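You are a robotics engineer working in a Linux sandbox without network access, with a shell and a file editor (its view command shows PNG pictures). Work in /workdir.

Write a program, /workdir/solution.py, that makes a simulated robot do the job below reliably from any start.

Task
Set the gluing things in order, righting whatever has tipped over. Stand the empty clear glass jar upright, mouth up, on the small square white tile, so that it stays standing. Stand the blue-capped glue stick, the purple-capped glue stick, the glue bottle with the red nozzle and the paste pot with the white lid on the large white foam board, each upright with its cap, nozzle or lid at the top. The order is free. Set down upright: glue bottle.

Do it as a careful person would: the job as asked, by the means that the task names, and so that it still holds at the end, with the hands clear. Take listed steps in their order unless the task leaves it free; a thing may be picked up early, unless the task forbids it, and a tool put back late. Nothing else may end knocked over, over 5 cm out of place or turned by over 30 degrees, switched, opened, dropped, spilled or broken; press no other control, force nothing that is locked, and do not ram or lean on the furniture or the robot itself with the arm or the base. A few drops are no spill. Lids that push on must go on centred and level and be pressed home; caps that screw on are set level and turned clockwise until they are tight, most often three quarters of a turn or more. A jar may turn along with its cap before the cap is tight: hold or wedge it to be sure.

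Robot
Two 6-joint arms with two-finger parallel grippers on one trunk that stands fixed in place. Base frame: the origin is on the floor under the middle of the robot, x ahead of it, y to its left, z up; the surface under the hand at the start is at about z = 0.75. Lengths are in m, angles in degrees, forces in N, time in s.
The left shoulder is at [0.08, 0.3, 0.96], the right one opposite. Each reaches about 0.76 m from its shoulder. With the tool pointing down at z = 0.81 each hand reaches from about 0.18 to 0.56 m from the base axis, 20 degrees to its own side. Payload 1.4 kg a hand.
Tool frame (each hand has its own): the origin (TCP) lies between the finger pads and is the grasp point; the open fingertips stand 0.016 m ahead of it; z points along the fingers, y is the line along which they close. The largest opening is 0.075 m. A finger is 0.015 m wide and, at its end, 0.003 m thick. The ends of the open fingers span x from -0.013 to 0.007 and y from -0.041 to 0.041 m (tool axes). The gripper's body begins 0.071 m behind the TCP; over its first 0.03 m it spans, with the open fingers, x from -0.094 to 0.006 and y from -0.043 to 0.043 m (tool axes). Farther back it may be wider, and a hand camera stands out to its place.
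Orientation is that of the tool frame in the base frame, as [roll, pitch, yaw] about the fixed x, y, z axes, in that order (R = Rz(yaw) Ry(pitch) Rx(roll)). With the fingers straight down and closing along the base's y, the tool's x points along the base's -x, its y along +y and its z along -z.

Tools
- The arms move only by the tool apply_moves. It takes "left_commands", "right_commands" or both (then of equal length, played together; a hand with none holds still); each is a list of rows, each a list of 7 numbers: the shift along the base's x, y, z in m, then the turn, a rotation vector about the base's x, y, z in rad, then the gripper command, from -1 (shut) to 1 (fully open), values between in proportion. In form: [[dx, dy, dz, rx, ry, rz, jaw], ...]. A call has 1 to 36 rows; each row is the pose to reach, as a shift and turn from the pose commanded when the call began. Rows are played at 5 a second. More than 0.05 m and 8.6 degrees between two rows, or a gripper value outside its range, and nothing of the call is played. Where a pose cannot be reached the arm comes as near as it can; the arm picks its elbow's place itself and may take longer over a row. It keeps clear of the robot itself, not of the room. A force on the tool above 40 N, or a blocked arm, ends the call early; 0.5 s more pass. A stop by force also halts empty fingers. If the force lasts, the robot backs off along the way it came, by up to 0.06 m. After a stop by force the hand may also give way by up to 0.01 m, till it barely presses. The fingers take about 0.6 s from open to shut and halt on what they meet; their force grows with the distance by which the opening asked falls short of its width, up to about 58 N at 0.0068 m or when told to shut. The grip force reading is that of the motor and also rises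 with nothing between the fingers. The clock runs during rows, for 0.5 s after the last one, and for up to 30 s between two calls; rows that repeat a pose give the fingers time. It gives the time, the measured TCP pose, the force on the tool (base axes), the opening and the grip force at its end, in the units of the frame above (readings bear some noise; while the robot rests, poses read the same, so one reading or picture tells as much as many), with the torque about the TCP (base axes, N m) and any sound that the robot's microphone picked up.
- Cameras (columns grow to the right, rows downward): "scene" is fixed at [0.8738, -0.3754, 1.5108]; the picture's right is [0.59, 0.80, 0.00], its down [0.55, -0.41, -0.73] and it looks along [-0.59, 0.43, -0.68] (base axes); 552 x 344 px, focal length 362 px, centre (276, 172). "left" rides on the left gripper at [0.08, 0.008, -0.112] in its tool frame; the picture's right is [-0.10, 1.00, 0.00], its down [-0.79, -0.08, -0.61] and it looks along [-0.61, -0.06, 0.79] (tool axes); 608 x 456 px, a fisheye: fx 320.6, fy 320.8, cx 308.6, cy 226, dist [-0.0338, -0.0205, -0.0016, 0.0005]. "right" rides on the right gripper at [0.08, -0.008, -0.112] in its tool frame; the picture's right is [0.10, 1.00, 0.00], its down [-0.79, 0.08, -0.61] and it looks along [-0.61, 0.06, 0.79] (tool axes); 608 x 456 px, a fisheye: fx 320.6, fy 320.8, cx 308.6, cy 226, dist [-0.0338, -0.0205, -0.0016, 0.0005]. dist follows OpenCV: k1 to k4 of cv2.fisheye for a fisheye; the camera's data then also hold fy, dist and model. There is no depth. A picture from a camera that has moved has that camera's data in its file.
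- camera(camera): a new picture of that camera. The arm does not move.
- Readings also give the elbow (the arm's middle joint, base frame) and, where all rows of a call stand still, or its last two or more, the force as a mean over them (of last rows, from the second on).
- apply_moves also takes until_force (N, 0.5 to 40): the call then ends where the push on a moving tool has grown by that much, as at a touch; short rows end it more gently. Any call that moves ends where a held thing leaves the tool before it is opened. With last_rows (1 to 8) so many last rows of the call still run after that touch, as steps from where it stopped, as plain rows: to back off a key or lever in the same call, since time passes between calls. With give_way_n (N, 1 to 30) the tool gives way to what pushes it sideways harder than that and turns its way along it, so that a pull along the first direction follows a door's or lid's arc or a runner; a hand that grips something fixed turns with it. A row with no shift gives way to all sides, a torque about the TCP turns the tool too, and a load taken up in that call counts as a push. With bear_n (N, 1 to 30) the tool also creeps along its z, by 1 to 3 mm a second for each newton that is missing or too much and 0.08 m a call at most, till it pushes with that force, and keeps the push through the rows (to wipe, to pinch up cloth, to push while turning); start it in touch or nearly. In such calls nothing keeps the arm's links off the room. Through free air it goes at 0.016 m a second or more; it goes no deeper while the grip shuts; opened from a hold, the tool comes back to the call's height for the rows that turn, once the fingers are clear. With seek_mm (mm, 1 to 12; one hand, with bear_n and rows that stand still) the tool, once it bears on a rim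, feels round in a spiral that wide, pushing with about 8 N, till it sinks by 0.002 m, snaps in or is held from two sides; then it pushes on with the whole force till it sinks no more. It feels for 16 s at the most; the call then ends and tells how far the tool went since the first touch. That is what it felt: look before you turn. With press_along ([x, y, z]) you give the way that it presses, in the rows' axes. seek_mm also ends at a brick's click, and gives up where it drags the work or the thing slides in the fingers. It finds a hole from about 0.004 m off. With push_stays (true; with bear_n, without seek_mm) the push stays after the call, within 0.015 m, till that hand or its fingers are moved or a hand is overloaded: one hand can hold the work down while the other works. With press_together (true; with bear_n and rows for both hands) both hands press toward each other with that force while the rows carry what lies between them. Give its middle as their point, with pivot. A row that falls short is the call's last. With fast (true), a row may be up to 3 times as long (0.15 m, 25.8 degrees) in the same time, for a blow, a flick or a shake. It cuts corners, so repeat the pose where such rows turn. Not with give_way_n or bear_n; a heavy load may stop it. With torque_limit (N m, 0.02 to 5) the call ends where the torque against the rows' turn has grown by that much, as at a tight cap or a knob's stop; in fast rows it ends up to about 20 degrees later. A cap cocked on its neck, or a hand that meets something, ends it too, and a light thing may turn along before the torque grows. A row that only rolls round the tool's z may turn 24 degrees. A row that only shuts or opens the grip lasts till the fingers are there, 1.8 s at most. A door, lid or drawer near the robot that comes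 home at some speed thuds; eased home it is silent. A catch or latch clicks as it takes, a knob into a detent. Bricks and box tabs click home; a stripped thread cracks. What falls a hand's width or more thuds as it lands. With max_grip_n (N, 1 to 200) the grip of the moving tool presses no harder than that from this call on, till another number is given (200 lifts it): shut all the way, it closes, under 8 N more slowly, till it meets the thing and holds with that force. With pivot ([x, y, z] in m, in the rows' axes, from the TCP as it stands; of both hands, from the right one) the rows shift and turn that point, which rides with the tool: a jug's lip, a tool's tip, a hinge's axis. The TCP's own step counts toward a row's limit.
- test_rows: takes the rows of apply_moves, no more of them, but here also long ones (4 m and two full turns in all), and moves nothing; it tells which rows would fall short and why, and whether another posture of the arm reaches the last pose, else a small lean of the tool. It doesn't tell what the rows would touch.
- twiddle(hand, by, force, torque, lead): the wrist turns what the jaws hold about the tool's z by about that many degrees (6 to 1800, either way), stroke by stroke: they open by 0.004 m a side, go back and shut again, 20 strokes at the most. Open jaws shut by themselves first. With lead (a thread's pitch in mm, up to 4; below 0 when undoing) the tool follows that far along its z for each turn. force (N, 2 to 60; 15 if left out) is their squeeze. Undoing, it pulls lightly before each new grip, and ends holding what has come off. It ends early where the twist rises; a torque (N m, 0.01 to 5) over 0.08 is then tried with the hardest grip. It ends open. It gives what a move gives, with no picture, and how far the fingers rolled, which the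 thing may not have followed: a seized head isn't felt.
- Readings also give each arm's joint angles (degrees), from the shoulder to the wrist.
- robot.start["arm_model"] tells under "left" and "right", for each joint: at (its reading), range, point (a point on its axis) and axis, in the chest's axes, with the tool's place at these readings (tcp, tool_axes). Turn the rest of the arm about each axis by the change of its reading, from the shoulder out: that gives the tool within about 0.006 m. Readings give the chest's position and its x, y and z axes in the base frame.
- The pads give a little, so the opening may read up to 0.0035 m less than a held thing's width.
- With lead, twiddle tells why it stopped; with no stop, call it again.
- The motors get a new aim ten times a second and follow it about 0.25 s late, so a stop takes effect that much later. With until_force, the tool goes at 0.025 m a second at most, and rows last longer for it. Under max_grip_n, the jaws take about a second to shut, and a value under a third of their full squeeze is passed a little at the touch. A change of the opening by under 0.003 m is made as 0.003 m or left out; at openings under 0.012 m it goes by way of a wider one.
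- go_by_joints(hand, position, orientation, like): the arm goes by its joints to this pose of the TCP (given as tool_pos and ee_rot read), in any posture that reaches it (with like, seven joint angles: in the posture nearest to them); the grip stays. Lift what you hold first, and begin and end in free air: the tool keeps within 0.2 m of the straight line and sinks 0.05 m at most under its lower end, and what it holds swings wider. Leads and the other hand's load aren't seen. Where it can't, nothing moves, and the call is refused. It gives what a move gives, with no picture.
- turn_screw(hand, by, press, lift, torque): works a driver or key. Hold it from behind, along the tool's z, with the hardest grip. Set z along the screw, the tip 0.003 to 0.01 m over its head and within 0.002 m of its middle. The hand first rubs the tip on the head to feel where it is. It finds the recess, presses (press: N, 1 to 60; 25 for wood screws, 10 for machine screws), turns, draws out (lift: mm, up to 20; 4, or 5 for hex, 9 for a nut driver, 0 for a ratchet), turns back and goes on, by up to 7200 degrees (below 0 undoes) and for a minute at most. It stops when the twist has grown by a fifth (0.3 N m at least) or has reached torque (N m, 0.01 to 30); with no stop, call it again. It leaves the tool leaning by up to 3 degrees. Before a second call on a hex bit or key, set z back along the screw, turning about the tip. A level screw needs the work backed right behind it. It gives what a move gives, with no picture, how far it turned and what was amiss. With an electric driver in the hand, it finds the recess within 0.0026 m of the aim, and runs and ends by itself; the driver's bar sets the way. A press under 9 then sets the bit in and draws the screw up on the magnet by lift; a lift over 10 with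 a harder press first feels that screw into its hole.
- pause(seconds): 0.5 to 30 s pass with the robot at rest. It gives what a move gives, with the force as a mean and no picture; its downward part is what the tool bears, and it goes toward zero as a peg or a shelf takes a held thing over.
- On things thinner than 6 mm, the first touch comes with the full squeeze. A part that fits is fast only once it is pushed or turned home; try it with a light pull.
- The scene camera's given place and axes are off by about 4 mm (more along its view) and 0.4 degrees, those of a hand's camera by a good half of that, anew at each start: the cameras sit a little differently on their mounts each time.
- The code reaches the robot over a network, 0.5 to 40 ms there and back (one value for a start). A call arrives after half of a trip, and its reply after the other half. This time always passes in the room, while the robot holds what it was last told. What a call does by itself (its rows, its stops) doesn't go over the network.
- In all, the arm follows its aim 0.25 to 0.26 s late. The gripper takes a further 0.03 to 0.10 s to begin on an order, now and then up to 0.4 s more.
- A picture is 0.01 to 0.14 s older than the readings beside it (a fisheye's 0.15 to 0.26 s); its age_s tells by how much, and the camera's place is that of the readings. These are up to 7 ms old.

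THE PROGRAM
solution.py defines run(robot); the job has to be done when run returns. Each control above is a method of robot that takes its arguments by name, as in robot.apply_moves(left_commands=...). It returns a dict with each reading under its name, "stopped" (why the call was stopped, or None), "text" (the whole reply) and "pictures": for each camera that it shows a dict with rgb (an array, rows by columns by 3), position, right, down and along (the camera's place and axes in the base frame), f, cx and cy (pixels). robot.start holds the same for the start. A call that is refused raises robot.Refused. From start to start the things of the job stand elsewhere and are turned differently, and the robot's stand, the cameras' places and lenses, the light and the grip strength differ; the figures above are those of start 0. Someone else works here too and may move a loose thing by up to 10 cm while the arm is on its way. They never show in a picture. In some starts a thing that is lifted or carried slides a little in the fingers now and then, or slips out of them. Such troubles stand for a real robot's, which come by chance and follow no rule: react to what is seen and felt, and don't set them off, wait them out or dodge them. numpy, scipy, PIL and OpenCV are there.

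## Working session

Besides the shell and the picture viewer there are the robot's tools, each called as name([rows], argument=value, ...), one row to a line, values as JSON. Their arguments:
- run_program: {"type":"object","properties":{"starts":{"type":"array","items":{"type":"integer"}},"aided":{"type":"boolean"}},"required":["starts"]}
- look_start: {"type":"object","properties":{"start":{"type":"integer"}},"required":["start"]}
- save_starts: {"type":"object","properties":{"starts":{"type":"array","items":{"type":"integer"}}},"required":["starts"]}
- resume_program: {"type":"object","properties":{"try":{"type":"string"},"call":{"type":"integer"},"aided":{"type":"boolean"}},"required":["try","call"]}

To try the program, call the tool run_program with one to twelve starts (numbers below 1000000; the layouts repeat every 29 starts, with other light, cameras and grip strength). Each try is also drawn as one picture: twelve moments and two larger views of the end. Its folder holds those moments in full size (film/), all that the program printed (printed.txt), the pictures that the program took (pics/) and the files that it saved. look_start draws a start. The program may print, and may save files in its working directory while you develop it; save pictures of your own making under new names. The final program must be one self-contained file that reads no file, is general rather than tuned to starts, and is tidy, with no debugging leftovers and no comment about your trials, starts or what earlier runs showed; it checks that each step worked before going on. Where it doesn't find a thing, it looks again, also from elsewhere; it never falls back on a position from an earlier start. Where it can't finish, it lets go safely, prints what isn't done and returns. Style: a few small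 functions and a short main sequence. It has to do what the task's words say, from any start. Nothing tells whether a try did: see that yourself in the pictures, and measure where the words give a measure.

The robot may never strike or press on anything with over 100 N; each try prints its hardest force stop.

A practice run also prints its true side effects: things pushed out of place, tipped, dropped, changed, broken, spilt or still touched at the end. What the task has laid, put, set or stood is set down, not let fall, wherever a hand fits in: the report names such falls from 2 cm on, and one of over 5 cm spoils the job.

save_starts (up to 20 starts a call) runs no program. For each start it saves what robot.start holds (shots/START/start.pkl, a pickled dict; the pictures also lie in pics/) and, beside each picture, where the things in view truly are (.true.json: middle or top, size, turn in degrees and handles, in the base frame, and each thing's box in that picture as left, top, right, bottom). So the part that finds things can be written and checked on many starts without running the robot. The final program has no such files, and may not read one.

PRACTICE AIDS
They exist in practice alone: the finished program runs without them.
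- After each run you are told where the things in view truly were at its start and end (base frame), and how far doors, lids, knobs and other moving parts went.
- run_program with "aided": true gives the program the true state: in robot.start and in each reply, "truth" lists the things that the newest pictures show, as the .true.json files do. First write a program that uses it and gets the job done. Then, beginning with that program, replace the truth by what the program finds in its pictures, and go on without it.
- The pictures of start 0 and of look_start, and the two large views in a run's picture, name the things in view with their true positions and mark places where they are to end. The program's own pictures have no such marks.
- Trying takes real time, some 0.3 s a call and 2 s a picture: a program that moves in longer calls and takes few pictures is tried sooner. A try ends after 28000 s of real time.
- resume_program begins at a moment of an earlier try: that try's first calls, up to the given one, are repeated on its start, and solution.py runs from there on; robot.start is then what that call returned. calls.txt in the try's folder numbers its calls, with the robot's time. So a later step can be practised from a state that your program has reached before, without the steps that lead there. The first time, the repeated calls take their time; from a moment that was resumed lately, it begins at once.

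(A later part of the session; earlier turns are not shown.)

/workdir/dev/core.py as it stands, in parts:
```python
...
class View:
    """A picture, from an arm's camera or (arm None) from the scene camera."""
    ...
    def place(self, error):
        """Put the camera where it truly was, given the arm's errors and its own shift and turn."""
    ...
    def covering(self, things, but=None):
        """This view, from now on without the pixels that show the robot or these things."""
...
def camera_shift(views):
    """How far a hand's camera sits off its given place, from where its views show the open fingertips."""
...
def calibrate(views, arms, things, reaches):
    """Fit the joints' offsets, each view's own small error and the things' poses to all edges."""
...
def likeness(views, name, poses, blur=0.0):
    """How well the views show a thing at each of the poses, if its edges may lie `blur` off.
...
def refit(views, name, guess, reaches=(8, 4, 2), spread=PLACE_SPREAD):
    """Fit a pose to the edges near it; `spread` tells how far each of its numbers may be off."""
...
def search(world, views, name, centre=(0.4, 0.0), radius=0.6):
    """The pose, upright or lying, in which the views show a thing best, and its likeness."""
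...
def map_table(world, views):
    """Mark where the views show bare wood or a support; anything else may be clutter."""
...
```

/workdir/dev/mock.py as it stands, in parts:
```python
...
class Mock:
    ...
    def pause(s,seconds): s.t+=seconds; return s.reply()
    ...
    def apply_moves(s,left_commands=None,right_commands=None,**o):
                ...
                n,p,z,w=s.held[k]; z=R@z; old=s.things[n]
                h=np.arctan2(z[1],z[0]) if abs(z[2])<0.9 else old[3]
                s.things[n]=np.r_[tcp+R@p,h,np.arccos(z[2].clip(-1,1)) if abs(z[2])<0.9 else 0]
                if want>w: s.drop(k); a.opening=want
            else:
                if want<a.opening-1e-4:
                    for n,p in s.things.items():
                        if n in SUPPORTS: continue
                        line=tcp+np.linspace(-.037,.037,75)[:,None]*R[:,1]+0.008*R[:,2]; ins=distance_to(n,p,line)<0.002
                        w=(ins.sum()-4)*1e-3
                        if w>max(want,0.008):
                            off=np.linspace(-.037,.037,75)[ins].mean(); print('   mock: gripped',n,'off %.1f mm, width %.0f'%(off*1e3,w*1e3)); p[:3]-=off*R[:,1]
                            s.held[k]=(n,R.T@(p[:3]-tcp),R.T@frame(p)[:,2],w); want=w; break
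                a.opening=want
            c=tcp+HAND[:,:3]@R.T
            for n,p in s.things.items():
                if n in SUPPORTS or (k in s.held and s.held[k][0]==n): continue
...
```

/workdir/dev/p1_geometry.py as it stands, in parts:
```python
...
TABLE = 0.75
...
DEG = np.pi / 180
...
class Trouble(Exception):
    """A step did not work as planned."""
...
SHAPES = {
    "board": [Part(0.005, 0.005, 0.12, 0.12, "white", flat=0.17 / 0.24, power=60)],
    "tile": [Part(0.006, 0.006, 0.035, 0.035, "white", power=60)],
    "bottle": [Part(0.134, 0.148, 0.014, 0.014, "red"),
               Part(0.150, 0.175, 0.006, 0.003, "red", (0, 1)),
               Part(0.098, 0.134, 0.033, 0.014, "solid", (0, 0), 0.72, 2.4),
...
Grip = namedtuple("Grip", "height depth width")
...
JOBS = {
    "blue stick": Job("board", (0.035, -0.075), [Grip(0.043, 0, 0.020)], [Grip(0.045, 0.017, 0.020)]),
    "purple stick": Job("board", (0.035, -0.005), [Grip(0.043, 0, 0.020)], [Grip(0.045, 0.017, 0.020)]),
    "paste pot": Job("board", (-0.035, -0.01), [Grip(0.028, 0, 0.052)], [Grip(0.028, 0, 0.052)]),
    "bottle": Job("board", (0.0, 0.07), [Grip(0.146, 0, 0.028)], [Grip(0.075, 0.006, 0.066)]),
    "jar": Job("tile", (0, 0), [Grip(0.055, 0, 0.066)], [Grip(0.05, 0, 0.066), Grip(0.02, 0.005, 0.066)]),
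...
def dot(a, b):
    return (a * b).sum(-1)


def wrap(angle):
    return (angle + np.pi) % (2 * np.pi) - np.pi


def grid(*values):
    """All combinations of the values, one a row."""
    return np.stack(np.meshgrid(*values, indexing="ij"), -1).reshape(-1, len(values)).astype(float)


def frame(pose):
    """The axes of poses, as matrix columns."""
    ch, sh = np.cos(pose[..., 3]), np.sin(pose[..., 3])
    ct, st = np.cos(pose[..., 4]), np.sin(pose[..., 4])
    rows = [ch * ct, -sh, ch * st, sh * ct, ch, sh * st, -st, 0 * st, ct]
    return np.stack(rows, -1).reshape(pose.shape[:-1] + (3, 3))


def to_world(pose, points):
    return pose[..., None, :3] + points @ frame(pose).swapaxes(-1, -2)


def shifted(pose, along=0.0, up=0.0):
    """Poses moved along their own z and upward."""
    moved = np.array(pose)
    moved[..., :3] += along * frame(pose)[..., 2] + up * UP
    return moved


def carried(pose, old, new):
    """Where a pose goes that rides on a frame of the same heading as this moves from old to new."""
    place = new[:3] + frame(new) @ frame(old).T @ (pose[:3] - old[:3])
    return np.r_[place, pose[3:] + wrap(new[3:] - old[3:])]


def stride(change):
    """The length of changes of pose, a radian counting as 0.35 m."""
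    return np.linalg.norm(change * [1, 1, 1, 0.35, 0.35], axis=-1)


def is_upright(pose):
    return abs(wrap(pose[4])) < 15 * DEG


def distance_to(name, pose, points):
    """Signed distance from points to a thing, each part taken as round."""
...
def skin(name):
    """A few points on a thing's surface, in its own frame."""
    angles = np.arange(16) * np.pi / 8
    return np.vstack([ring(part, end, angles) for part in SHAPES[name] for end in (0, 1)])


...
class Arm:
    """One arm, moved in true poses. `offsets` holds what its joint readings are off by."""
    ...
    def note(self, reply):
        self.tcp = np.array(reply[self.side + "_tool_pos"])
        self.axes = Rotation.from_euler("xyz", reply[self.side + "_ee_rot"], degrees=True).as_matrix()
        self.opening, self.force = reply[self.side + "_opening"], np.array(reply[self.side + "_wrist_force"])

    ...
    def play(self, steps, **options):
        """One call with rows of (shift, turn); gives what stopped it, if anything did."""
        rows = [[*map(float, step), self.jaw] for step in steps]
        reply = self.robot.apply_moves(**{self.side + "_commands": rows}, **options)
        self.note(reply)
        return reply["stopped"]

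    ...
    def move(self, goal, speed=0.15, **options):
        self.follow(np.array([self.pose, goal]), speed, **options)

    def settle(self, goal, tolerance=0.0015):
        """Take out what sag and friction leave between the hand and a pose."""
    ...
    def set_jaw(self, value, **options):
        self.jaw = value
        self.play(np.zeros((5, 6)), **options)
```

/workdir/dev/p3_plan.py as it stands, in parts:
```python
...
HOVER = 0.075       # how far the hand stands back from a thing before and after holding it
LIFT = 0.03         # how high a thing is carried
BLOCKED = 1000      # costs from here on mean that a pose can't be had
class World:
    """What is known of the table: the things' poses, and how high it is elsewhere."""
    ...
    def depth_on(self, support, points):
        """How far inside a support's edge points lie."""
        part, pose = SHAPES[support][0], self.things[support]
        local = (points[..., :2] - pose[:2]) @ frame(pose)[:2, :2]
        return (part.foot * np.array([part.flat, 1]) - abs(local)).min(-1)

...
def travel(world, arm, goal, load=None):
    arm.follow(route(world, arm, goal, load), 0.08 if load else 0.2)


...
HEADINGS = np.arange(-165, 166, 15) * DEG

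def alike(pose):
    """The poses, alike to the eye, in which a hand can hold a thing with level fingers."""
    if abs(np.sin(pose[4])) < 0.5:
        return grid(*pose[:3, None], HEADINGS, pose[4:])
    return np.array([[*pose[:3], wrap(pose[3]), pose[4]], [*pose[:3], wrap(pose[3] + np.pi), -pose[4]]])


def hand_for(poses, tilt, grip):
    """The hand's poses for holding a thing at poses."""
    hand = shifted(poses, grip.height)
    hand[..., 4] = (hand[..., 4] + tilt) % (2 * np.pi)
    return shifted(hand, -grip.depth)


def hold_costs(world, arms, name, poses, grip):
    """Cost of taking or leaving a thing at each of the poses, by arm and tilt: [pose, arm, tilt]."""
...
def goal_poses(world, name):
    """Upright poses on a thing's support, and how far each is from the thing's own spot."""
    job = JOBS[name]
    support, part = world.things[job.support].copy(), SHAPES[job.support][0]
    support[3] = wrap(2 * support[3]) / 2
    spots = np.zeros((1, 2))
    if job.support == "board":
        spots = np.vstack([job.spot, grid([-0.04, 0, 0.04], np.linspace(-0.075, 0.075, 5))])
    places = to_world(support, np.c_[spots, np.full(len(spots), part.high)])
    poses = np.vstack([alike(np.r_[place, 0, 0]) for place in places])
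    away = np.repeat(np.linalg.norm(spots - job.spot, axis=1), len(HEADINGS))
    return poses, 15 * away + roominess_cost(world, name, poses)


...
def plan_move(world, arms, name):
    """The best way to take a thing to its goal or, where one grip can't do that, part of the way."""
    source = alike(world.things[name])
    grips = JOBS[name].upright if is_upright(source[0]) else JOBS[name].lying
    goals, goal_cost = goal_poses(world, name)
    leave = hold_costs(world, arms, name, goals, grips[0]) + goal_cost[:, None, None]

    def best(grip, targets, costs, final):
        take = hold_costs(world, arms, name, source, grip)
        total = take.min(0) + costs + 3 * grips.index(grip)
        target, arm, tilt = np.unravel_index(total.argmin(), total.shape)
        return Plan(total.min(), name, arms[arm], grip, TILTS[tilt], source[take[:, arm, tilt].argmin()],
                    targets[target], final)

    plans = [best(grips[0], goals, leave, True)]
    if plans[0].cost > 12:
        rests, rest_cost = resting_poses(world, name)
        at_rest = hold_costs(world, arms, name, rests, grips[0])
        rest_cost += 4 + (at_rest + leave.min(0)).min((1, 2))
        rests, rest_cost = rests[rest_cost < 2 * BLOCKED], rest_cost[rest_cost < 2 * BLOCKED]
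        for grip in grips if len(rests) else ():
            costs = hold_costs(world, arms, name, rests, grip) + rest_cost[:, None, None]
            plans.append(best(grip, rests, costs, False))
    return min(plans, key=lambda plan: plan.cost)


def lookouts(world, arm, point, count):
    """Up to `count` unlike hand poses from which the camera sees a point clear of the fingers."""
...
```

```bash
cd /workdir/dev; cat > p5_job.py <<'E'


# ---------------------------------------------------------------- the job

# The least likeness at which a thing counts as seen, in the order in which things are sought.
SEEN = {"board": 0.3, "bottle": 0.25, "blue stick": 0.2, "purple stick": 0.2, "tile": 0.3,
        "paste pot": 0.3, "paint pot": 0.3, "jar": 0.2}
GRIP_FORCE = 25
GUARD = 25          # the rise in force that stops the hand near a thing
NEAR_SPREAD = [0.01, 0.01, 0.002, 0.1, 1e-5]
HELD_SPREAD = [0.004, 0.004, 0.004, 1e-5, 0.1]


class Bench:
    """The robot with its two arms and what it knows of the table."""

    def __init__(self, robot):
        self.robot, self.world, self.scene_error = robot, World(), np.zeros(6)
        self.arms = [Arm(robot, "left"), Arm(robot, "right")]

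    def look(self, arm=None):
        """A view from an arm's camera, or from the scene camera."""
        reply = self.robot.pause(seconds=0.5)
        for each in self.arms:
            each.note(reply)
        camera = arm.side if arm else "scene"
        view = View(self.robot.camera(camera=camera)["pictures"][camera], arm, self.arms)
        if not arm:
            view.place(self.scene_error)
        return view

    def park(self, arm):
        goal = np.array([0.28, 0.56 * arm.sign, 1.02, 0.5 * arm.sign, 155 * DEG])
        if stride(goal - arm.pose) > 0.04:
            travel(self.world, arm, goal)

    def look_round(self, arm, aims):
        """Views from an arm's camera, high above all things: for each (point, count), that many of the point."""
        views, unknown = [], World()
        for point, count in aims:
            for pose in lookouts(unknown, arm, point, count):
                travel(unknown, arm, pose)
                views.append(self.look(arm))
        self.park(arm)
        return views

    def find(self, name, views, centre=(0.4, 0.0), radius=0.6):
        """Find a thing in the views; failing that, look again all over the table."""
        for again in range(3):
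            if again:
                views, centre, radius = [self.look()], (0.4, 0.0), 0.6
                for arm in self.arms:
                    views += self.look_round(arm, [(np.array([0.34 + 0.08 * again, y * arm.sign, TABLE]), 1)
                                                   for y in (0.05, 0.22, 0.4)])
            pose, score = search(self.world, views, name, centre, radius)
            if score > SEEN[name]:
                self.world.things[name] = pose
                return
        raise Trouble(f"the {name} was not found")

    def survey(self):
        """Look the table over with all cameras, calibrate the arms on the way, and find the things."""
        things = self.world.things
        for arm in self.arms:
            arm.move(arm.pose + [0, 0, 0.12, 0, -20 * DEG])
            self.park(arm)
        views = [self.look()]
        self.find("board", views)
        for arm in self.arms:
            own = self.look_round(arm, [(things["board"][:3], 3), (np.array([0.48, 0.22 * arm.sign, TABLE]), 2)])
            arm.camera_shift = camera_shift(own)
            views += own
        calibrate(views, self.arms, things, (40, 25, 12, 6, 3))
        for name in list(SEEN)[1:]:
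            self.find(name, views)
        calibrate(views, self.arms, things, (6, 3, 2))
        self.scene_error = views[0].error
        map_table(self.world, views)

    def sight(self, view, name, guess, spread):
        """A thing's pose as one close view shows it."""
        views = [view.covering(self.world.things, but=name)]
        pose = refit(views, name, guess, (14, 7, 3), spread)
        score, shown = likeness(views, name, pose[None])
        trace("sight", name, guess, pose, score, shown)
        return pose

    def take(self, plan):
        """Grip a thing; gives its pose as it then stands."""
        arm, name, pose = plan.arm, plan.name, plan.source
        travel(self.world, arm, shifted(hand_for(pose, plan.tilt, plan.grip), -HOVER))
        for back in (HOVER / 2, 0):
            pose = self.sight(self.look(arm), name, pose, NEAR_SPREAD)
            goal = shifted(hand_for(pose, plan.tilt, plan.grip), -back)
            arm.move(goal, 0.05, until_force=GUARD)
            arm.settle(goal)
        pose = self.sight(self.look(arm), name, pose, NEAR_SPREAD)
        arm.set_jaw(-1.0, max_grip_n=GRIP_FORCE)
        trace("grip", name, arm.opening)
        if abs(arm.opening - plan.grip.width) > 0.006:
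            raise Trouble(f"the fingers did not close on the {name}")
        across = frame(arm.pose)[:, 1]
        return pose + np.r_[across * dot(across, arm.pose[:3] - pose[:3]), 0, 0]

    def transfer(self, plan):
        """Take a thing, carry it just above the table and set it down."""
        arm, name = plan.arm, plan.name
        for other in self.arms:
            if other is not arm:
                self.park(other)
        pose = self.take(plan)
        hand = arm.pose
        load = name, (to_world(pose, skin(name)) - hand[:3]) @ frame(hand)
        arm.move(shifted(hand, up=LIFT), 0.05)
        arm.settle(shifted(hand, up=LIFT), 0.004)
        above = carried(hand, pose, shifted(plan.target, up=LIFT))
        travel(self.world, arm, above, load)
        arm.settle(above)
        view = self.look(arm)
        self.look()
        pose = self.sight(view, name, carried(pose, hand, arm.pose), HELD_SPREAD)
        goal = carried(arm.pose, pose, plan.target)
        arm.move(shifted(goal, up=0.012), 0.04)
        arm.settle(shifted(goal, up=0.012))
        self.look(arm)
        for _ in range(8):
            arm.play([[0, 0, -0.003, 0, 0, 0]])
            trace("lower", (arm.pose - goal)[:3] * 1e3, arm.force)
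            if arm.pose[2] < goal[2] - 0.002:
                break
        self.look(arm)
        arm.set_jaw(1.0)
        self.look(arm)
        self.world.things[name] = plan.target
        arm.move(shifted(arm.pose, -HOVER), 0.06)
        self.sight(self.look(arm), name, plan.target, NEAR_SPREAD)

    def is_done(self, name):
        pose = self.world.things.get(name)
        return (pose is not None and is_upright(pose)
                and self.world.depth_on(JOBS[name].support, pose) > SHAPES[name][-1].foot - 0.008)


def run(robot):
    bench = Bench(robot)
    bench.survey()
    for _ in range(8):
        left = [name for name in JOBS if not bench.is_done(name)]
        if not left:
            break
        plan = plan_move(bench.world, bench.arms, left[0])
        trace("plan", plan.name, plan.arm.side, plan.cost, hand_for(plan.source, plan.tilt, plan.grip),
              hand_for(plan.target, plan.tilt, plan.grip))
        bench.transfer(plan)
    for arm in bench.arms:
        bench.park(arm)
E
python - <<'E'
s=open('/workdir/dev/p1_geometry.py').read()
s=s.replace("Grip(0.146, 0, 0.028)","Grip(0.150, 0, 0.028)").replace("Grip(0.045, 0.017, 0.020)","Grip(0.045, 0.012, 0.020)")
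open('/workdir/dev/p1_geometry.py','w').write(s)
E
cat > trace.py <<'E'


TRACE = []
def trace(*a):
    def f(v):
        if isinstance(v, np.ndarray) and v.shape == (5,): return '(%.4f %.4f %.4f h%.1f t%.1f)' % (*v[:3], *(v[3:] / DEG))
        if isinstance(v, np.ndarray): return np.array2string(v, precision=2, suppress_small=True)
        return '%.4g' % v if isinstance(v, float) else str(v)
    TRACE.append(' '.join(map(f, a)))
    TRACE_TO(TRACE[-1])
TRACE_TO = print
E
cat > tail.py <<'E'


# ================= development only
import pickle, time, traceback
class Recorder:
    def __init__(self, robot):
        self._r, self.start, self.Refused = robot, robot.start, robot.Refused
        self.log = [('start', {}, self.strip(robot.start))]
        self.truth = robot.start.get('truth')
    def strip(self, r):
        r = dict(r)
        r['pictures'] = {c: {k: v for k, v in p.items() if k != 'rgb'} for c, p in (r.get('pictures') or {}).items()}
        return r
    def __getattr__(self, name):
        def call(**kw):
            r = getattr(self._r, name)(**kw)
            self.log.append((name, kw, self.strip(r)))
            if r.get('stopped'): trace('STOP', r['stopped'])
            return r
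        return call
    def save(self):
        pickle.dump(self.log, open('log.pkl', 'wb'))
_run = run
def run(robot):
    global TRACE_TO
    robot = Recorder(robot)
    out = open('trace.txt', 'w')
    TRACE_TO = lambda s: out.write('%d %s\n' % (len(robot.log) - 1, s))
    try:
        _run(robot)
    except Exception:
        print(traceback.format_exc()[-400:])
    finally:
        robot.save(); out.close()
E
cat > build.sh <<'E'
#!/bin/bash
# build.sh [dev|final]  -> core.py (all parts + trace) and solution.py
cd /workdir/dev
cat p1_geometry.py p2_vision.py p3_plan.py p4_*.py p5_*.py > all.py
cat all.py trace.py > core.py
if [ "$1" = dev ]; then cat core.py tail.py > ../solution.py; elif [ "$1" = final ]; then grep -v '^ *trace(' all.py > ../solution.py; fi
E
python - <<'E'
s=open('/workdir/dev/p5_job.py').read()
s=s.replace('''plan.grip),
              hand_for(plan.target''','''plan.grip), hand_for(plan.target''')
open('/workdir/dev/p5_job.py','w').write(s)
E
mv trace.py tracer.py; sed -i 's/trace\.py/tracer.py/' build.sh; ./build.sh dev; time python mock.py 0 2>&1 | grep -v lower | cut -c1-200
```

```text
== start 0
plan blue stick right 1.468 (0.5199 -0.2395 0.7930 h45.0 t155.0) (0.4064 -0.2739 0.7980 h-60.0 t155.0)
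sight blue stick (0.5199 -0.2395 0.7500 h45.0 t0.0) (0.5216 -0.2337 0.7540 h43.6 t0.0) [0.78] [167.43]
sight blue stick (0.5216 -0.2337 0.7540 h43.6 t0.0) (0.5211 -0.2344 0.7551 h42.2 t0.0) [0.81] [206.85]
sight blue stick (0.5211 -0.2344 0.7551 h42.2 t0.0) (0.5211 -0.2347 0.7559 h41.6 t0.0) [0.82] [191.89]
   mock: gripped blue stick off -1.0 mm, width 17
grip blue stick 0.017
sight blue stick (0.4064 -0.2739 0.7850 h-60.0 t0.0) (0.4066 -0.2723 0.7864 h-60.0 t-0.9) [0.6] [27.32]
   mock: released blue stick (0.417 -0.272 0.746 h0 t0) low -9.0 mm
sight blue stick (0.4064 -0.2739 0.7550 h-60.0 t0.0) (0.4080 -0.2760 0.7577 h-61.3 t0.0) [0.79] [172.7]
plan purple stick right 1.532 (0.5405 -0.1509 0.7930 h15.0 t160.0) (0.4072 -0.2039 0.7980 h75.0 t160.0)
sight purple stick (0.5405 -0.1509 0.7500 h15.0 t0.0) (0.5436 -0.1469 0.7560 h10.3 t0.0) [0.79] [169.76]
sight purple stick (0.5436 -0.1469 0.7560 h10.3 t0.0) (0.5434 -0.1470 0.7570 h8.3 t0.0) [0.83] [207.01]
sight purple stick (0.5434 -0.1470 0.7570 h8.3 t0.0) (0.5438 -0.1469 0.7572 h6.6 t0.0) [0.84] [200.16]
   mock: gripped purple stick off 0.0 mm, width 19
grip purple stick 0.019
sight purple stick (0.4072 -0.2039 0.7850 h75.0 t-0.0) (0.4070 -0.2037 0.7851 h75.0 t-0.0) [0.39] [26.94]
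   mock: released purple stick (0.419 -0.203 0.746 h0 t0) low -8.6 mm
sight purple stick (0.4072 -0.2039 0.7550 h75.0 t0.0) (0.4081 -0.2026 0.7587 h73.6 t0.0) [0.62] [171.33]
plan paste pot left 3.299 (0.3841 -0.0006 0.7780 h-15.0 t145.0) (0.3372 -0.2081 0.7830 h-30.0 t145.0)
sight paste pot (0.3841 -0.0006 0.7500 h-15.0 t0.0) (0.3806 0.0045 0.7515 h-16.3 t0.0) [0.38] [116.15]
sight paste pot (0.3806 0.0045 0.7515 h-16.3 t0.0) (0.3809 0.0046 0.7515 h-17.3 t-0.0) [0.44] [88.52]
sight paste pot (0.3809 0.0046 0.7515 h-17.3 t-0.0) (0.3814 0.0045 0.7514 h-17.9 t-0.0) [0.48] [81.78]
   mock: gripped paste pot off 0.5 mm, width 52
grip paste pot 0.052
sight paste pot (0.3372 -0.2081 0.7850 h-30.0 t-0.0) (0.3372 -0.2082 0.7851 h-30.0 t-0.2) [0.28] [126.07]
   mock: released paste pot (0.344 -0.207 0.752 h0 t0) low -1.6 mm
sight paste pot (0.3372 -0.2081 0.7550 h-30.0 t0.0) (0.3346 -0.2174 0.7560 h-30.0 t0.0) [0.13] [159.78]
plan bottle right 1.135 (0.4919 -0.0185 0.9000 h30.0 t150.0) (0.3730 -0.1285 0.9050 h45.0 t150.0)
sight bottle (0.4919 -0.0185 0.7500 h30.0 t0.0) (0.4935 -0.0160 0.7552 h21.7 t-0.0) [0.64] [235.56]
sight bottle (0.4935 -0.0160 0.7552 h21.7 t-0.0) (0.4935 -0.0159 0.7559 h14.7 t-0.0) [0.69] [283.09]
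sight bottle (0.4935 -0.0159 0.7559 h14.7 t-0.0) (0.4944 -0.0155 0.7558 h8.9 t-0.0) [0.7] [347.37]
   mock: gripped bottle off -0.5 mm, width 10
grip bottle 0.01
Traceback (most recent call last):
  File "/workdir/dev/mock.py", line 79, in <module>
    m=Mock(n); t=time.time(); print('== start',n); core.run(m)
                                                   ~~~~~~~~^^^
  File "/workdir/dev/core.py", line 957, in run
    bench.transfer(plan)
    ~~~~~~~~~~~~~~^^^^^^
  File "/workdir/dev/core.py", line 915, in transfer
    pose = self.take(plan)
  File "/workdir/dev/core.py", line 905, in take
    raise Trouble(f"the fingers did not close on the {name}")
core.Trouble: the fingers did not close on the bottle
real	0m22.974s
user	0m23.374s
sys	0m0.386s
```

```bash
cd /workdir/dev; python - <<'E'
s=open('p3_plan.py').read()
old=s[s.index("def alike(pose):"):s.index("def hand_for(")]
new='''def alike(name, pose):
    """The poses, alike to the eye, in which a hand can hold a thing with level fingers."""
    if is_upright(pose) and name != "bottle":
        return grid(*pose[:3, None], HEADINGS, pose[4:])
    return np.array([[*pose[:3], wrap(pose[3]), pose[4]], [*pose[:3], wrap(pose[3] + np.pi), -pose[4]]])


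'''
s=s.replace(old,new)
s=s.replace("poses = np.vstack([alike(np.r_[place, 0, 0]) for place in places])","poses = np.vstack([grid(*place[:, None], HEADINGS, [0]) for place in places])")
s=s.replace("source = alike(world.things[name])","source = alike(name, world.things[name])")
s=s.replace('''        for grip in grips if len(rests) else ():
            costs = hold_costs(world, arms, name, rests, grip) + rest_cost[:, None, None]
            plans.append(best(grip, rests, costs, False))
''','''        for grip in grips:
            if len(rests) and plans[-1].cost > 12:
                costs = at_rest[fair] if grip is grips[0] else hold_costs(world, arms, name, rests, grip)
                plans.append(best(grip, rests, costs + rest_cost[:, None, None], False))
''')
s=s.replace("        rests, rest_cost = rests[rest_cost < 2 * BLOCKED], rest_cost[rest_cost < 2 * BLOCKED]\n","        fair = rest_cost < BLOCKED\n        rests, rest_cost = rests[fair], rest_cost[fair]\n")
open('p3_plan.py','w').write(s)
s=open('p5_job.py').read()
s=s.replace("NEAR_SPREAD = [0.01, 0.01, 0.002, 0.1, 1e-5]","STANDING = [0.01, 0.01, 0.002, 1e-5, 1e-5]\nLYING = [0.01, 0.01, 0.002, 0.1, 1e-5]")
s=s.replace("name, pose, NEAR_SPREAD)","name, pose, STANDING if is_upright(pose) else LYING)").replace("plan.target, NEAR_SPREAD)","plan.target, STANDING if is_upright(plan.target) else LYING)")
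open('p5_job.py','w').write(s)
s=open('mock.py').read()
s=s.replace("+0.008*R[:,2]; ins=distance_to(n,p,line)<0.002","+np.array([0,0.006,0.012])[:,None,None]*R[:,2]; ins=(distance_to(n,p,line)<0.002).any(0)")
open('mock.py','w').write(s)
E
./build.sh dev; time python mock.py 0 2>&1 | grep -v lower | cut -c1-200 | tail -32
```

```text
grip paste pot 0.052
sight paste pot (0.3372 -0.2081 0.7850 h-30.0 t-0.0) (0.3372 -0.2082 0.7851 h-30.0 t-0.0) [0.27] [94.49]
   mock: released paste pot (0.345 -0.207 0.752 h0 t0) low -1.6 mm
sight paste pot (0.3372 -0.2081 0.7550 h-30.0 t0.0) (0.3349 -0.2164 0.7561 h-30.0 t0.0) [0.11] [159.57]
plan bottle right 1.175 (0.4919 -0.0185 0.9000 h2.0 t145.0) (0.3730 -0.1285 0.9050 h60.0 t145.0)
sight bottle (0.4919 -0.0185 0.7500 h2.0 t0.0) (0.4924 -0.0166 0.7559 h2.0 t-0.0) [0.71] [235.77]
sight bottle (0.4924 -0.0166 0.7559 h2.0 t-0.0) (0.4922 -0.0164 0.7562 h2.0 t-0.0) [0.72] [280.69]
sight bottle (0.4922 -0.0164 0.7562 h2.0 t-0.0) (0.4934 -0.0161 0.7557 h2.0 t-0.0) [0.73] [344.98]
   mock: gripped bottle off -0.5 mm, width 26
grip bottle 0.026
sight bottle (0.3730 -0.1285 0.7850 h60.0 t-0.0) (0.3743 -0.1262 0.7851 h60.0 t-1.1) [0.54] [273.18]
   mock: released bottle (0.382 -0.127 0.750 h5 t0) low -2.9 mm
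sight bottle (0.3730 -0.1285 0.7550 h60.0 t0.0) (0.3715 -0.1316 0.7575 h60.0 t-0.0) [0.56] [237.51]
plan jar left 10.32 (0.5413 0.2163 0.7830 h0.7 t155.0) (0.4926 0.0203 0.7830 h-75.0 t155.0)
sight jar (0.4913 0.2157 0.7830 h0.7 t90.0) (0.4930 0.2188 0.7832 h0.3 t90.0) [0.68] [586.44]
sight jar (0.4930 0.2188 0.7832 h0.3 t90.0) (0.4932 0.2188 0.7828 h0.4 t90.0) [0.71] [700.03]
sight jar (0.4932 0.2188 0.7828 h0.4 t90.0) (0.4933 0.2189 0.7828 h0.3 t90.0) [0.69] [707.08]
   mock: gripped jar off 0.5 mm, width 66
grip jar 0.066
sight jar (0.4796 0.0686 0.8130 h-75.0 t90.0) (0.4793 0.0685 0.8132 h-75.0 t90.2) [0.7] [696.37]
   mock: released jar (0.486 0.075 0.781 h-74 t90) low -2.4 mm
sight jar (0.4796 0.0686 0.7830 h-75.0 t90.0) (0.4795 0.0688 0.7829 h-75.0 t90.0) [0.68] [594.27]
plan jar right 3.798 (0.4926 0.0203 0.7830 h-75.0 t215.0) (0.3424 0.1686 0.8060 h60.0 t125.0)
sight jar (0.4796 0.0686 0.7830 h-75.0 t90.0) (0.4837 0.0679 0.7831 h-74.7 t90.0) [0.61] [561.8]
sight jar (0.4837 0.0679 0.7831 h-74.7 t90.0) (0.4841 0.0671 0.7835 h-74.7 t90.0) [0.56] [675.8]
sight jar (0.4841 0.0671 0.7835 h-74.7 t90.0) (0.4842 0.0669 0.7834 h-74.8 t90.0) [0.76] [469.61]
   mock: gripped jar off -0.5 mm, width 66
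grip jar 0.066
sight jar (0.3423 0.1687 0.7860 h60.0 t-0.0) (0.3416 0.1670 0.7864 h60.0 t1.1) [0.85] [334.76]
   mock: released jar (0.350 0.179 0.746 h13 t0) low -8.7 mm
sight jar (0.3424 0.1686 0.7560 h60.0 t0.0) (0.3419 0.1689 0.7605 h60.0 t-0.0) [0.57] [493.53]
calls 178 pics 65 robot s 352 cpu 30 {'jar': 1, 'bottle': 20, 'paste pot': 8, 'paint pot': 34, 'blue stick': 12, 'purple stick': 14, 'table': 14}
real	0m29.907s
user	0m29.299s
sys	0m1.425s
```

run_program(starts=[0,2], aided=true)

```text
start 0: the program ran to its end; ended at 423 s after 272 calls; force stops 0; side effects: water jar is still touched; picture: runs/009_start0/film.png
truly, at the start (base frame, m): rinsing jar middle [0.541, 0.225, 0.782], turned -89.0 degrees; drip tile middle [0.345, 0.175, 0.753], turned -171.0 degrees; white glue bottle middle [0.5, -0.013, 0.837], turned -85.0 degrees; foam base board top [0.38, -0.196, 0.755], turned -90.0 degrees; glue stick middle [0.53, -0.236, 0.791], turned -90.0 degrees; glue stick middle [0.55, -0.146, 0.791], turned -90.0 degrees; paste pot middle [0.39, 0.004, 0.775], turned -90.0 degrees; paint pot lid middle [0.43, 0.224, 0.797], turned -90.0 degrees; paint pot middle [0.43, 0.224, 0.775], turned -90.0 degrees; glue stick cap middle [0.53, -0.236, 0.822], turned -90.0 degrees; foam base board middle [0.38, -0.196, 0.752], turned -90.0 degrees; blue glue stick knob middle [0.53, -0.236, 0.756], turned to -0.0 degrees (shut 0.0, open 720.0); glue stick cap middle [0.55, -0.146, 0.822], turned -90.0 degrees; paper swim ring middle [0.58, -0.285, 0.75], its own corners [[0.569, -0.274, 0.75], [0.569, -0.296, 0.75], [0.591, -0.296, 0.75], [0.591, -0.274, 0.75]], 100% lying open; paper swim ring middle [0.585, -0.215, 0.75], its own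 corners [[0.574, -0.204, 0.75], [0.574, -0.226, 0.75], [0.596, -0.226, 0.75], [0.596, -0.204, 0.75]], 100% lying open; wooden parasol stand middle [0.65, -0.245, 0.763], turned -90.0 degrees
truly, at the end (base frame, m): rinsing jar middle [0.521, -0.059, 0.783], turned -164.0 degrees; drip tile middle [0.345, 0.175, 0.753], turned -171.0 degrees; white glue bottle middle [0.382, -0.127, 0.842], turned -32.0 degrees; foam base board top [0.38, -0.196, 0.755], turned -90.0 degrees; glue stick middle [0.415, -0.272, 0.796], turned -91.0 degrees; glue stick middle [0.417, -0.206, 0.796], turned -25.0 degrees; paste pot middle [0.344, -0.206, 0.78], turned -106.0 degrees; paper swim ring middle [0.693, -0.002, 0.75], its own corners [[0.682, 0.009, 0.75], [0.682, -0.013, 0.75], [0.704, -0.013, 0.75], [0.704, 0.009, 0.75]], 100% lying open; paper air bed middle [0.696, 0.002, 0.75], its own corners [[0.68, 0.007, 0.75], [0.686, -0.012, 0.75], [0.716, -0.001, 0.75], [0.71, 0.017, 0.75]], 100% lying open; paper slide middle [0.656, 0.163, 0.761], its own corners [[0.6, 0.208, 0.758], [0.585, 0.173, 0.758], [0.694, 0.132, 0.75], [0.705, 0.157, 0.75]], 75% lying open; black binder clip jaw middle [0.716, 0.1, 0.758], turned to -0.0 degrees (shut 0.0, open 38.0); black binder clip upper wire middle [0.722, 0.093, 0.766], turned to -0.0 degrees (shut 0.0, open 160.0); binder clip middle [0.717, 0.098, 0.758], turned -50.0 degrees; glue stick cap middle [0.417, -0.206, 0.827], turned -25.0 degrees; black binder clip lower wire middle [0.725, 0.089, 0.751], turned to -0.0 degrees (shut 0.0, open 160.0); paint pot lid middle [0.43, 0.224, 0.797], turned -90.0 degrees
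truly, parts that move: blue glue stick knob turns from 0 (shut) to 720 (open) degrees: -0 at the start, -0 to -0 on the way, -0 at the end; hot glue rod slides from 0 (shut) to 45 (open) mm: 0 at the start, 0 to 0 on the way, 0 at the end; purple glue stick knob turns from 0 (shut) to 720 (open) degrees: -0 at the start, -0 to 0.1 on the way, 0 at the end; black binder clip jaw turns from 0 (shut) to 38 (open) degrees: -0 at the start, -0 to -0 on the way, -0 at the end; black binder clip upper wire turns from 0 (shut) to 160 (open) degrees: -0 at the start, -0 to -0 on the way, -0 at the end; black binder clip lower wire turns from 0 (shut) to 160 (open) degrees: -0 at the start, -0 to -0 on the way, -0 at the end
~~~^^^^^^^
  File "solution.py", line 960, in run
    bench.transfer(plan)
    ~~~~~~~~~~~~~~^^^^^^
  File "solution.py", line 918, in transfer
    pose = self.take(plan)
  File "solution.py", line 903, in take
    arm.settle(goal)
    ~~~~~~~~~~^^^^^^
  File "solution.py", line 252, in settle
    raise Trouble("the hand fell short of its pose")
<run_path>.Trouble: the hand fell short of its pose

start 2: the program ran to its end; ended at 503 s after 325 calls; force stops 0; side effects: none; picture: runs/009_start2/film.png
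truly, at the start (base frame, m): rinsing jar middle [0.591, 0.252, 0.782], turned -89.0 degrees; drip tile middle [0.457, 0.122, 0.753], turned 120.0 degrees; white glue bottle middle [0.562, 0.066, 0.837], turned -178.0 degrees; foam base board top [0.43, -0.169, 0.755], turned -90.0 degrees; glue stick middle [0.58, -0.209, 0.791], turned -90.0 degrees; glue stick middle [0.6, -0.119, 0.791], turned -90.0 degrees; paste pot middle [0.44, 0.031, 0.775], turned -90.0 degrees; paint pot lid middle [0.48, 0.251, 0.797], turned -90.0 degrees; paint pot middle [0.48, 0.251, 0.775], turned -90.0 degrees; foam base board middle [0.43, -0.169, 0.752], turned -90.0 degrees; glue stick cap middle [0.58, -0.209, 0.822], turned -90.0 degrees; blue glue stick knob middle [0.58, -0.209, 0.756], turned to -0.0 degrees (shut 0.0, open 720.0); paper swim ring middle [0.635, -0.315, 0.75], its own corners [[0.624, -0.304, 0.75], [0.624, -0.326, 0.75], [0.646, -0.326, 0.75], [0.646, -0.304, 0.75]], 100% lying open; glue stick cap middle [0.6, -0.119, 0.822], turned -90.0 degrees; paper swim ring middle [0.63, -0.385, 0.75], its own corners [[0.619, -0.374, 0.75], [0.619, -0.396, 0.75], [0.641, -0.396, 0.75], [0.641, -0.374, 0.75]], 100% lying open; paste pot lid middle [0.44, 0.031, 0.797], turned -90.0 degrees
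truly, at the end (base frame, m): rinsing jar middle [0.445, 0.134, 0.8], turned -147.0 degrees; drip tile middle [0.457, 0.122, 0.753], turned 120.0 degrees; white glue bottle middle [0.431, -0.099, 0.842], turned -168.0 degrees; foam base board top [0.431, -0.169, 0.755], turned -90.0 degrees; glue stick middle [0.453, -0.241, 0.796], turned -165.0 degrees; glue stick middle [0.464, -0.169, 0.796], turned 150.0 degrees; paste pot middle [0.398, -0.181, 0.78], turned -166.0 degrees; glue stick cap middle [0.453, -0.241, 0.827], turned -165.0 degrees; paint pot lid middle [0.48, 0.251, 0.797], turned -90.0 degrees; paint pot middle [0.48, 0.251, 0.775], turned -90.0 degrees; blue glue stick knob middle [0.453, -0.241, 0.761], turned to -0.0 degrees (shut 0.0, open 720.0)
truly, parts that move: blue glue stick knob turns from 0 (shut) to 720 (open) degrees: -0 at the start, -0 to -0 on the way, -0 at the end; purple glue stick knob turns from 0 (shut) to 720 (open) degrees: -0 at the start, -0 to -0 on the way, 0 at the end; black binder clip jaw turns from 0 (shut) to 38 (open) degrees: -0 at the start, -0 to -0 on the way, -0 at the end; black binder clip upper wire turns from 0 (shut) to 160 (open) degrees: -0 at the start, -0 to -0 on the way, -0 at the end; black binder clip lower wire turns from 0 (shut) to 160 (open) degrees: -0 at the start, -0 to -0 on the way, -0 at the end
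```

```bash
cd /workdir/runs; cut -c1-170 009_start0/trace.txt; echo; cut -c1-170 009_start2/trace.txt | tail -42
```

```text
39 plan blue stick right 1.48 (0.5307 -0.2311 0.7930 h60.0 t155.0) (0.4154 -0.2666 0.7980 h60.0 t155.0)
42 sight blue stick (0.5307 -0.2311 0.7500 h60.0 t-0.0) (0.5304 -0.2287 0.7482 h60.0 t-0.0) [0.41] [121.51]
46 sight blue stick (0.5304 -0.2287 0.7482 h60.0 t-0.0) (0.5300 -0.2292 0.7490 h60.0 t-0.0) [0.39] [142.04]
54 sight blue stick (0.5300 -0.2292 0.7490 h60.0 t-0.0) (0.5314 -0.2273 0.7482 h60.0 t-0.0) [0.45] [84.33]
55 grip blue stick 0.0194
64 sight blue stick (0.4158 -0.2666 0.7860 h60.0 t0.1) (0.4146 -0.2661 0.7863 h60.0 t0.4) [0.3] [26.09]
69 lower [ 0.49 -0.28  9.96] [0.9 0.5 1.7]
70 lower [-0.12 -0.48  6.29] [0.5 0.6 1.4]
71 lower [ 0.07 -0.58  3.81] [0.4 0.7 1.8]
72 lower [-0.04  0.02  0.53] [-2.2  0.4  3.5]
73 lower [ 0.46 -0.18 -2.34] [-2.4  0.6  1.5]
81 sight blue stick (0.4154 -0.2666 0.7550 h60.0 t0.0) (0.4155 -0.2675 0.7525 h60.0 t-0.0) [0.33] [171.77]
81 plan purple stick right 1.569 (0.5500 -0.1407 0.7930 h15.0 t160.0) (0.4149 -0.1966 0.7980 h75.0 t160.0)
84 sight purple stick (0.5500 -0.1407 0.7500 h15.0 t-0.0) (0.5524 -0.1402 0.7477 h15.0 t-0.0) [0.43] [161.18]
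87 sight purple stick (0.5524 -0.1402 0.7477 h15.0 t-0.0) (0.5548 -0.1392 0.7476 h15.0 t-0.0) [0.42] [201.39]
90 sight purple stick (0.5548 -0.1392 0.7476 h15.0 t-0.0) (0.5560 -0.1402 0.7462 h15.0 t-0.0) [0.63] [157.62]
91 grip purple stick 0.0194
104 sight purple stick (0.4177 -0.1954 0.7868 h75.0 t-0.5) (0.4173 -0.1909 0.7893 h75.0 t-5.6) [0.34] [27.45]
111 lower [ 1.53  0.58 11.85] [-0.2 -0.2  0.2]
112 lower [1.62 0.48 9.97] [0.2 1.2 2.1]
113 lower [2.22 0.68 6.78] [0.  0.5 0.3]
114 lower [3.32 1.68 4.11] [-1.1  0.3  2. ]
115 lower [2.21 1.38 1.62] [-0.5 -0.3  2. ]
116 lower [ 2.91  1.18 -0.96] [-0.6 -0.3  1.7]
117 lower [ 3.    1.18 -1.95] [-1.   0.2  3.6]
118 lower [ 3.1   1.48 -2.25] [-2.1 -1.5  4.1]
126 sight purple stick (0.4149 -0.1966 0.7550 h75.0 t0.0) (0.4178 -0.2013 0.7522 h75.0 t-0.0) [0.5] [183.75]
126 plan paste pot left 3.276 (0.3892 0.0090 0.7780 h-15.0 t145.0) (0.3449 -0.2021 0.7830 h-30.0 t145.0)
130 sight paste pot (0.3892 0.0090 0.7500 h-15.0 t0.0) (0.3919 0.0041 0.7501 h-15.0 t0.0) [0.54] [104.29]
134 sight paste pot (0.3919 0.0041 0.7501 h-15.0 t0.0) (0.3935 0.0057 0.7498 h-15.0 t0.0) [0.44] [58.03]
137 sight paste pot (0.3935 0.0057 0.7498 h-15.0 t0.0) (0.3932 0.0061 0.7502 h-15.0 t0.0) [0.41] [80.14]
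138 grip paste pot 0.0495
148 sight paste pot (0.3445 -0.2025 0.7853 h-30.2 t0.0) (0.3461 -0.2027 0.7856 h-30.2 t1.6) [0.06] [81.46]
157 lower [-0.26 -0.1  10.13] [ 1.1  0.4 -2.1]
158 lower [-0.26 -0.9  10.81] [ 2.7 -5.2 -2.2]
159 lower [ 0.63 -2.31 10.97] [ 2.7 -5.  -1.5]
160 lower [-0.16 -1.42  7.97] [ 0.2  0.8 -0.3]
161 lower [ 0.54 -2.93  8.45] [ 0.3 -0.8 -0.3]
162 lower [ 1.23 -3.64  8.6 ] [ 1.4 -3.8  0.5]
163 lower [ 1.33 -4.64  8.49] [ 0.8 -0.9  1.1]
164 lower [ 1.53 -4.44  6.98] [ 0.6 -0.7  0.5]
172 sight paste pot (0.3449 -0.2021 0.7550 h-30.0 t0.0) (0.3461 -0.2081 0.7586 h-30.0 t-0.0) [0.3] [127.01]
172 plan bottle right 1.196 (0.4999 -0.0071 0.9000 h6.6 t145.0) (0.3793 -0.1218 0.9050 h60.0 t145.0)
176 sight bottle (0.4999 -0.0071 0.7500 h6.6 t-0.0) (0.4977 -0.0083 0.7504 h6.6 t-0.0) [0.35] [233.2]
181 sight bottle (0.4977 -0.0083 0.7504 h6.6 t-0.0) (0.4973 -0.0109 0.7516 h6.6 t-0.0) [0.35] [284.63]
186 sight bottle (0.4973 -0.0109 0.7516 h6.6 t-0.0) (0.4974 -0.0112 0.7517 h6.6 t-0.0) [0.36] [347.43]
187 grip bottle 0.029
198 sight bottle (0.3783 -0.1216 0.7845 h60.2 t0.0) (0.3795 -0.1164 0.7859 h60.2 t-1.9) [0.4] [259.52]
203 lower [ 1.01 -0.12 10.76] [ 0.5 -0.1  0.2]
204 lower [ 0.1  -0.82  7.37] [ 0.1  0.3 -0.4]
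205 lower [ 0.48 -0.13  4.18] [-0.5  0.7  0. ]
206 lower [ 1.37 -0.04  1.7 ] [ 0.9  0.  -0.4]
207 lower [2.16 0.76 1.52] [ 1.1 -0.3  2.1]
208 lower [3.73 2.34 1.56] [1.7 1.1 3.5]
209 lower [5.8  4.23 1.31] [-1.8 -0.4  3.9]
210 lower [6.09 6.12 1.23] [ 0.5 -0.2  5.2]
218 sight bottle (0.3793 -0.1218 0.7550 h60.0 t0.0) (0.3805 -0.1282 0.7566 h60.0 t-0.0) [0.48] [259.35]
218 plan jar left 10.41 (0.5452 0.2318 0.7830 h1.4 t155.0) (0.4926 0.0203 0.7830 h-75.0 t155.0)
222 sight jar (0.4952 0.2305 0.7830 h1.4 t90.0) (0.4968 0.2305 0.7805 h0.4 t90.0) [0.34] [584.26]
226 sight jar (0.4968 0.2305 0.7805 h0.4 t90.0) (0.4973 0.2311 0.7803 h-0.2 t90.0) [0.33] [705.17]
230 sight jar (0.4973 0.2311 0.7803 h-0.2 t90.0) (0.4973 0.2326 0.7811 h-0.0 t90.0) [0.23] [622.97]
231 grip jar 0.0658
242 sight jar (0.4792 0.0688 0.8124 h-75.1 t90.3) (0.4795 0.0692 0.8129 h-75.1 t90.5) [0.24] [586.76]
247 lower [0.09 0.38 8.89] [ 1.1 -0.5  0.9]
248 lower [-0.09  0.17  6.27] [ 4.3 -2.8 -1.3]
249 lower [-0.99  0.98  2.57] [-1.   0.5  0.7]
250 lower [-0.48  0.37  0.45] [-0.4  0.1  0.7]
251 lower [ 0.01  0.57 -0.25] [0.  0.5 0.7]
252 lower [-0.09  0.27 -0.45] [-0.5  1.   3.5]
253 lower [ 0.01  0.47 -0.76] [-2.4  2.3  3.4]
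254 lower [-0.09  0.37 -0.96] [-2.5  2.9  3.9]
262 sight jar (0.4796 0.0686 0.7830 h-75.0 t90.0) (0.4840 0.0702 0.7799 h-76.0 t90.0) [0.24] [644.05]
262 plan jar right 3.83 (0.4926 0.0203 0.7830 h-75.0 t215.0) (0.3421 0.1801 0.8060 h75.0 t125.0)
266 sight jar (0.4796 0.0686 0.7830 h-75.0 t90.0) (0.4809 0.0638 0.7826 h-75.5 t90.0) [0.04] [557.5]
271 sight jar (0.4809 0.0638 0.7826 h-75.5 t90.0) (0.4828 0.0638 0.7829 h-76.8 t90.0) [0.05] [683.02]

175 lower [ 4.47 -0.65  0.51] [-3.3 -1.3  7.1]
176 lower [ 5.58 -1.13  0.24] [-3.2 -1.4  9.9]
184 sight paste pot (0.3876 -0.1760 0.7550 h-30.0 t0.0) (0.3924 -0.1777 0.7555 h-30.0 t0.0) [0.38] [88.08]
184 plan bottle left 1.869 (0.5539 0.0717 0.9000 h-85.2 t130.0) (0.4219 -0.0957 0.9050 h-75.0 t130.0)
188 sight bottle (0.5539 0.0717 0.7500 h-85.2 t0.0) (0.5528 0.0757 0.7493 h-85.2 t0.0) [0.47] [236.84]
196 sight bottle (0.5528 0.0757 0.7493 h-85.2 t0.0) (0.5541 0.0758 0.7496 h-85.2 t0.0) [0.4] [279.9]
200 sight bottle (0.5541 0.0758 0.7496 h-85.2 t0.0) (0.5538 0.0714 0.7481 h-85.2 t-0.0) [0.45] [332.51]
201 grip bottle 0.0289
215 sight bottle (0.4211 -0.0955 0.7846 h-74.9 t0.1) (0.4225 -0.0987 0.7840 h-74.9 t-0.9) [0.52] [228.29]
224 lower [ 0.77  0.1  10.13] [ 1.3 -0.6  0.4]
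225 lower [0.18 0.29 8.53] [ 1.1 -0.9 -1.4]
226 lower [-0.08 -0.32  7.39] [-1.   0.3 -0.6]
227 lower [ 0.14 -0.25  5.75] [-0.6 -0.4  0.2]
228 lower [-0.04 -0.17  2.71] [-2.6  2.2  0.4]
229 lower [ 1.35 -1.55  2.77] [ 2.2 -1.7  0.7]
230 lower [ 1.89 -1.98  2.41] [-0.1 -0.5  1.3]
231 lower [ 2.07 -3.06  2.42] [0.3 0.4 1.2]
239 sight bottle (0.4219 -0.0957 0.7550 h-75.0 t0.0) (0.4269 -0.0926 0.7591 h-75.0 t-0.0) [0.41] [222.91]
239 plan jar left 10.25 (0.5864 0.2585 0.7830 h1.4 t155.0) (0.4274 0.3997 0.7830 h105.0 t155.0)
242 sight jar (0.5364 0.2573 0.7830 h1.4 t90.0) (0.5414 0.2590 0.7780 h1.8 t90.0) [0.33] [554.03]
245 sight jar (0.5414 0.2590 0.7780 h1.8 t90.0) (0.5426 0.2561 0.7729 h3.8 t90.0) [0.23] [685.77]
248 sight jar (0.5426 0.2561 0.7729 h3.8 t90.0) (0.5441 0.2548 0.7765 h2.9 t90.0) [0.31] [588.26]
249 grip jar 0.0654
263 sight jar (0.4406 0.3508 0.8144 h105.0 t90.1) (0.4414 0.3487 0.8165 h105.0 t91.2) [0.28] [586.42]
268 lower [ 0.33 -0.5   9.36] [-0.3 -0.3 -0.1]
269 lower [ 0.41 -0.5   6.85] [0.4 0.6 0. ]
270 lower [ 0.31 -0.7   3.48] [-0.7  0.8  0.3]
271 lower [ 0.58 -0.21  0.72] [-0.2  0.  -0.1]
272 lower [-0.13 -0.8  -3.48] [ 0.  -0.2  0.7]
280 sight jar (0.4404 0.3514 0.7830 h105.0 t90.0) (0.4389 0.3502 0.7799 h105.4 t90.0) [0.31] [620.35]
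280 plan jar left 3.352 (0.4274 0.3997 0.7830 h105.0 t215.0) (0.4469 0.1270 0.8060 h-60.0 t125.0)
283 sight jar (0.4404 0.3514 0.7830 h105.0 t90.0) (0.4364 0.3485 0.7784 h102.5 t90.0) [0.17] [530.02]
287 sight jar (0.4364 0.3485 0.7784 h102.5 t90.0) (0.4384 0.3471 0.7747 h104.3 t90.0) [0.22] [653.13]
291 sight jar (0.4384 0.3471 0.7747 h104.3 t90.0) (0.4407 0.3439 0.7739 h105.5 t90.0) [0.32] [433.82]
292 grip jar 0.0646
307 sight jar (0.4466 0.1271 0.7847 h-60.1 t0.1) (0.4486 0.1228 0.7849 h-60.1 t3.2) [0.33] [419.45]
312 lower [-0.97  0.64  8.8 ] [ 1.  -0.8  0.4]
313 lower [-0.69  0.64  6.02] [-0.4 -0.1  0.9]
314 lower [-0.28  0.24  3.92] [ 0.4 -0.4  1. ]
315 lower [-1.03  0.15  0.37] [-0.5 -0.5  1.3]
316 lower [-0.94 -0.24 -2.95] [0.2 0.4 1. ]
324 sight jar (0.4469 0.1270 0.7560 h-60.0 t0.0) (0.4451 0.1298 0.7545 h-60.0 t-0.0) [0.14] [564.22]
```

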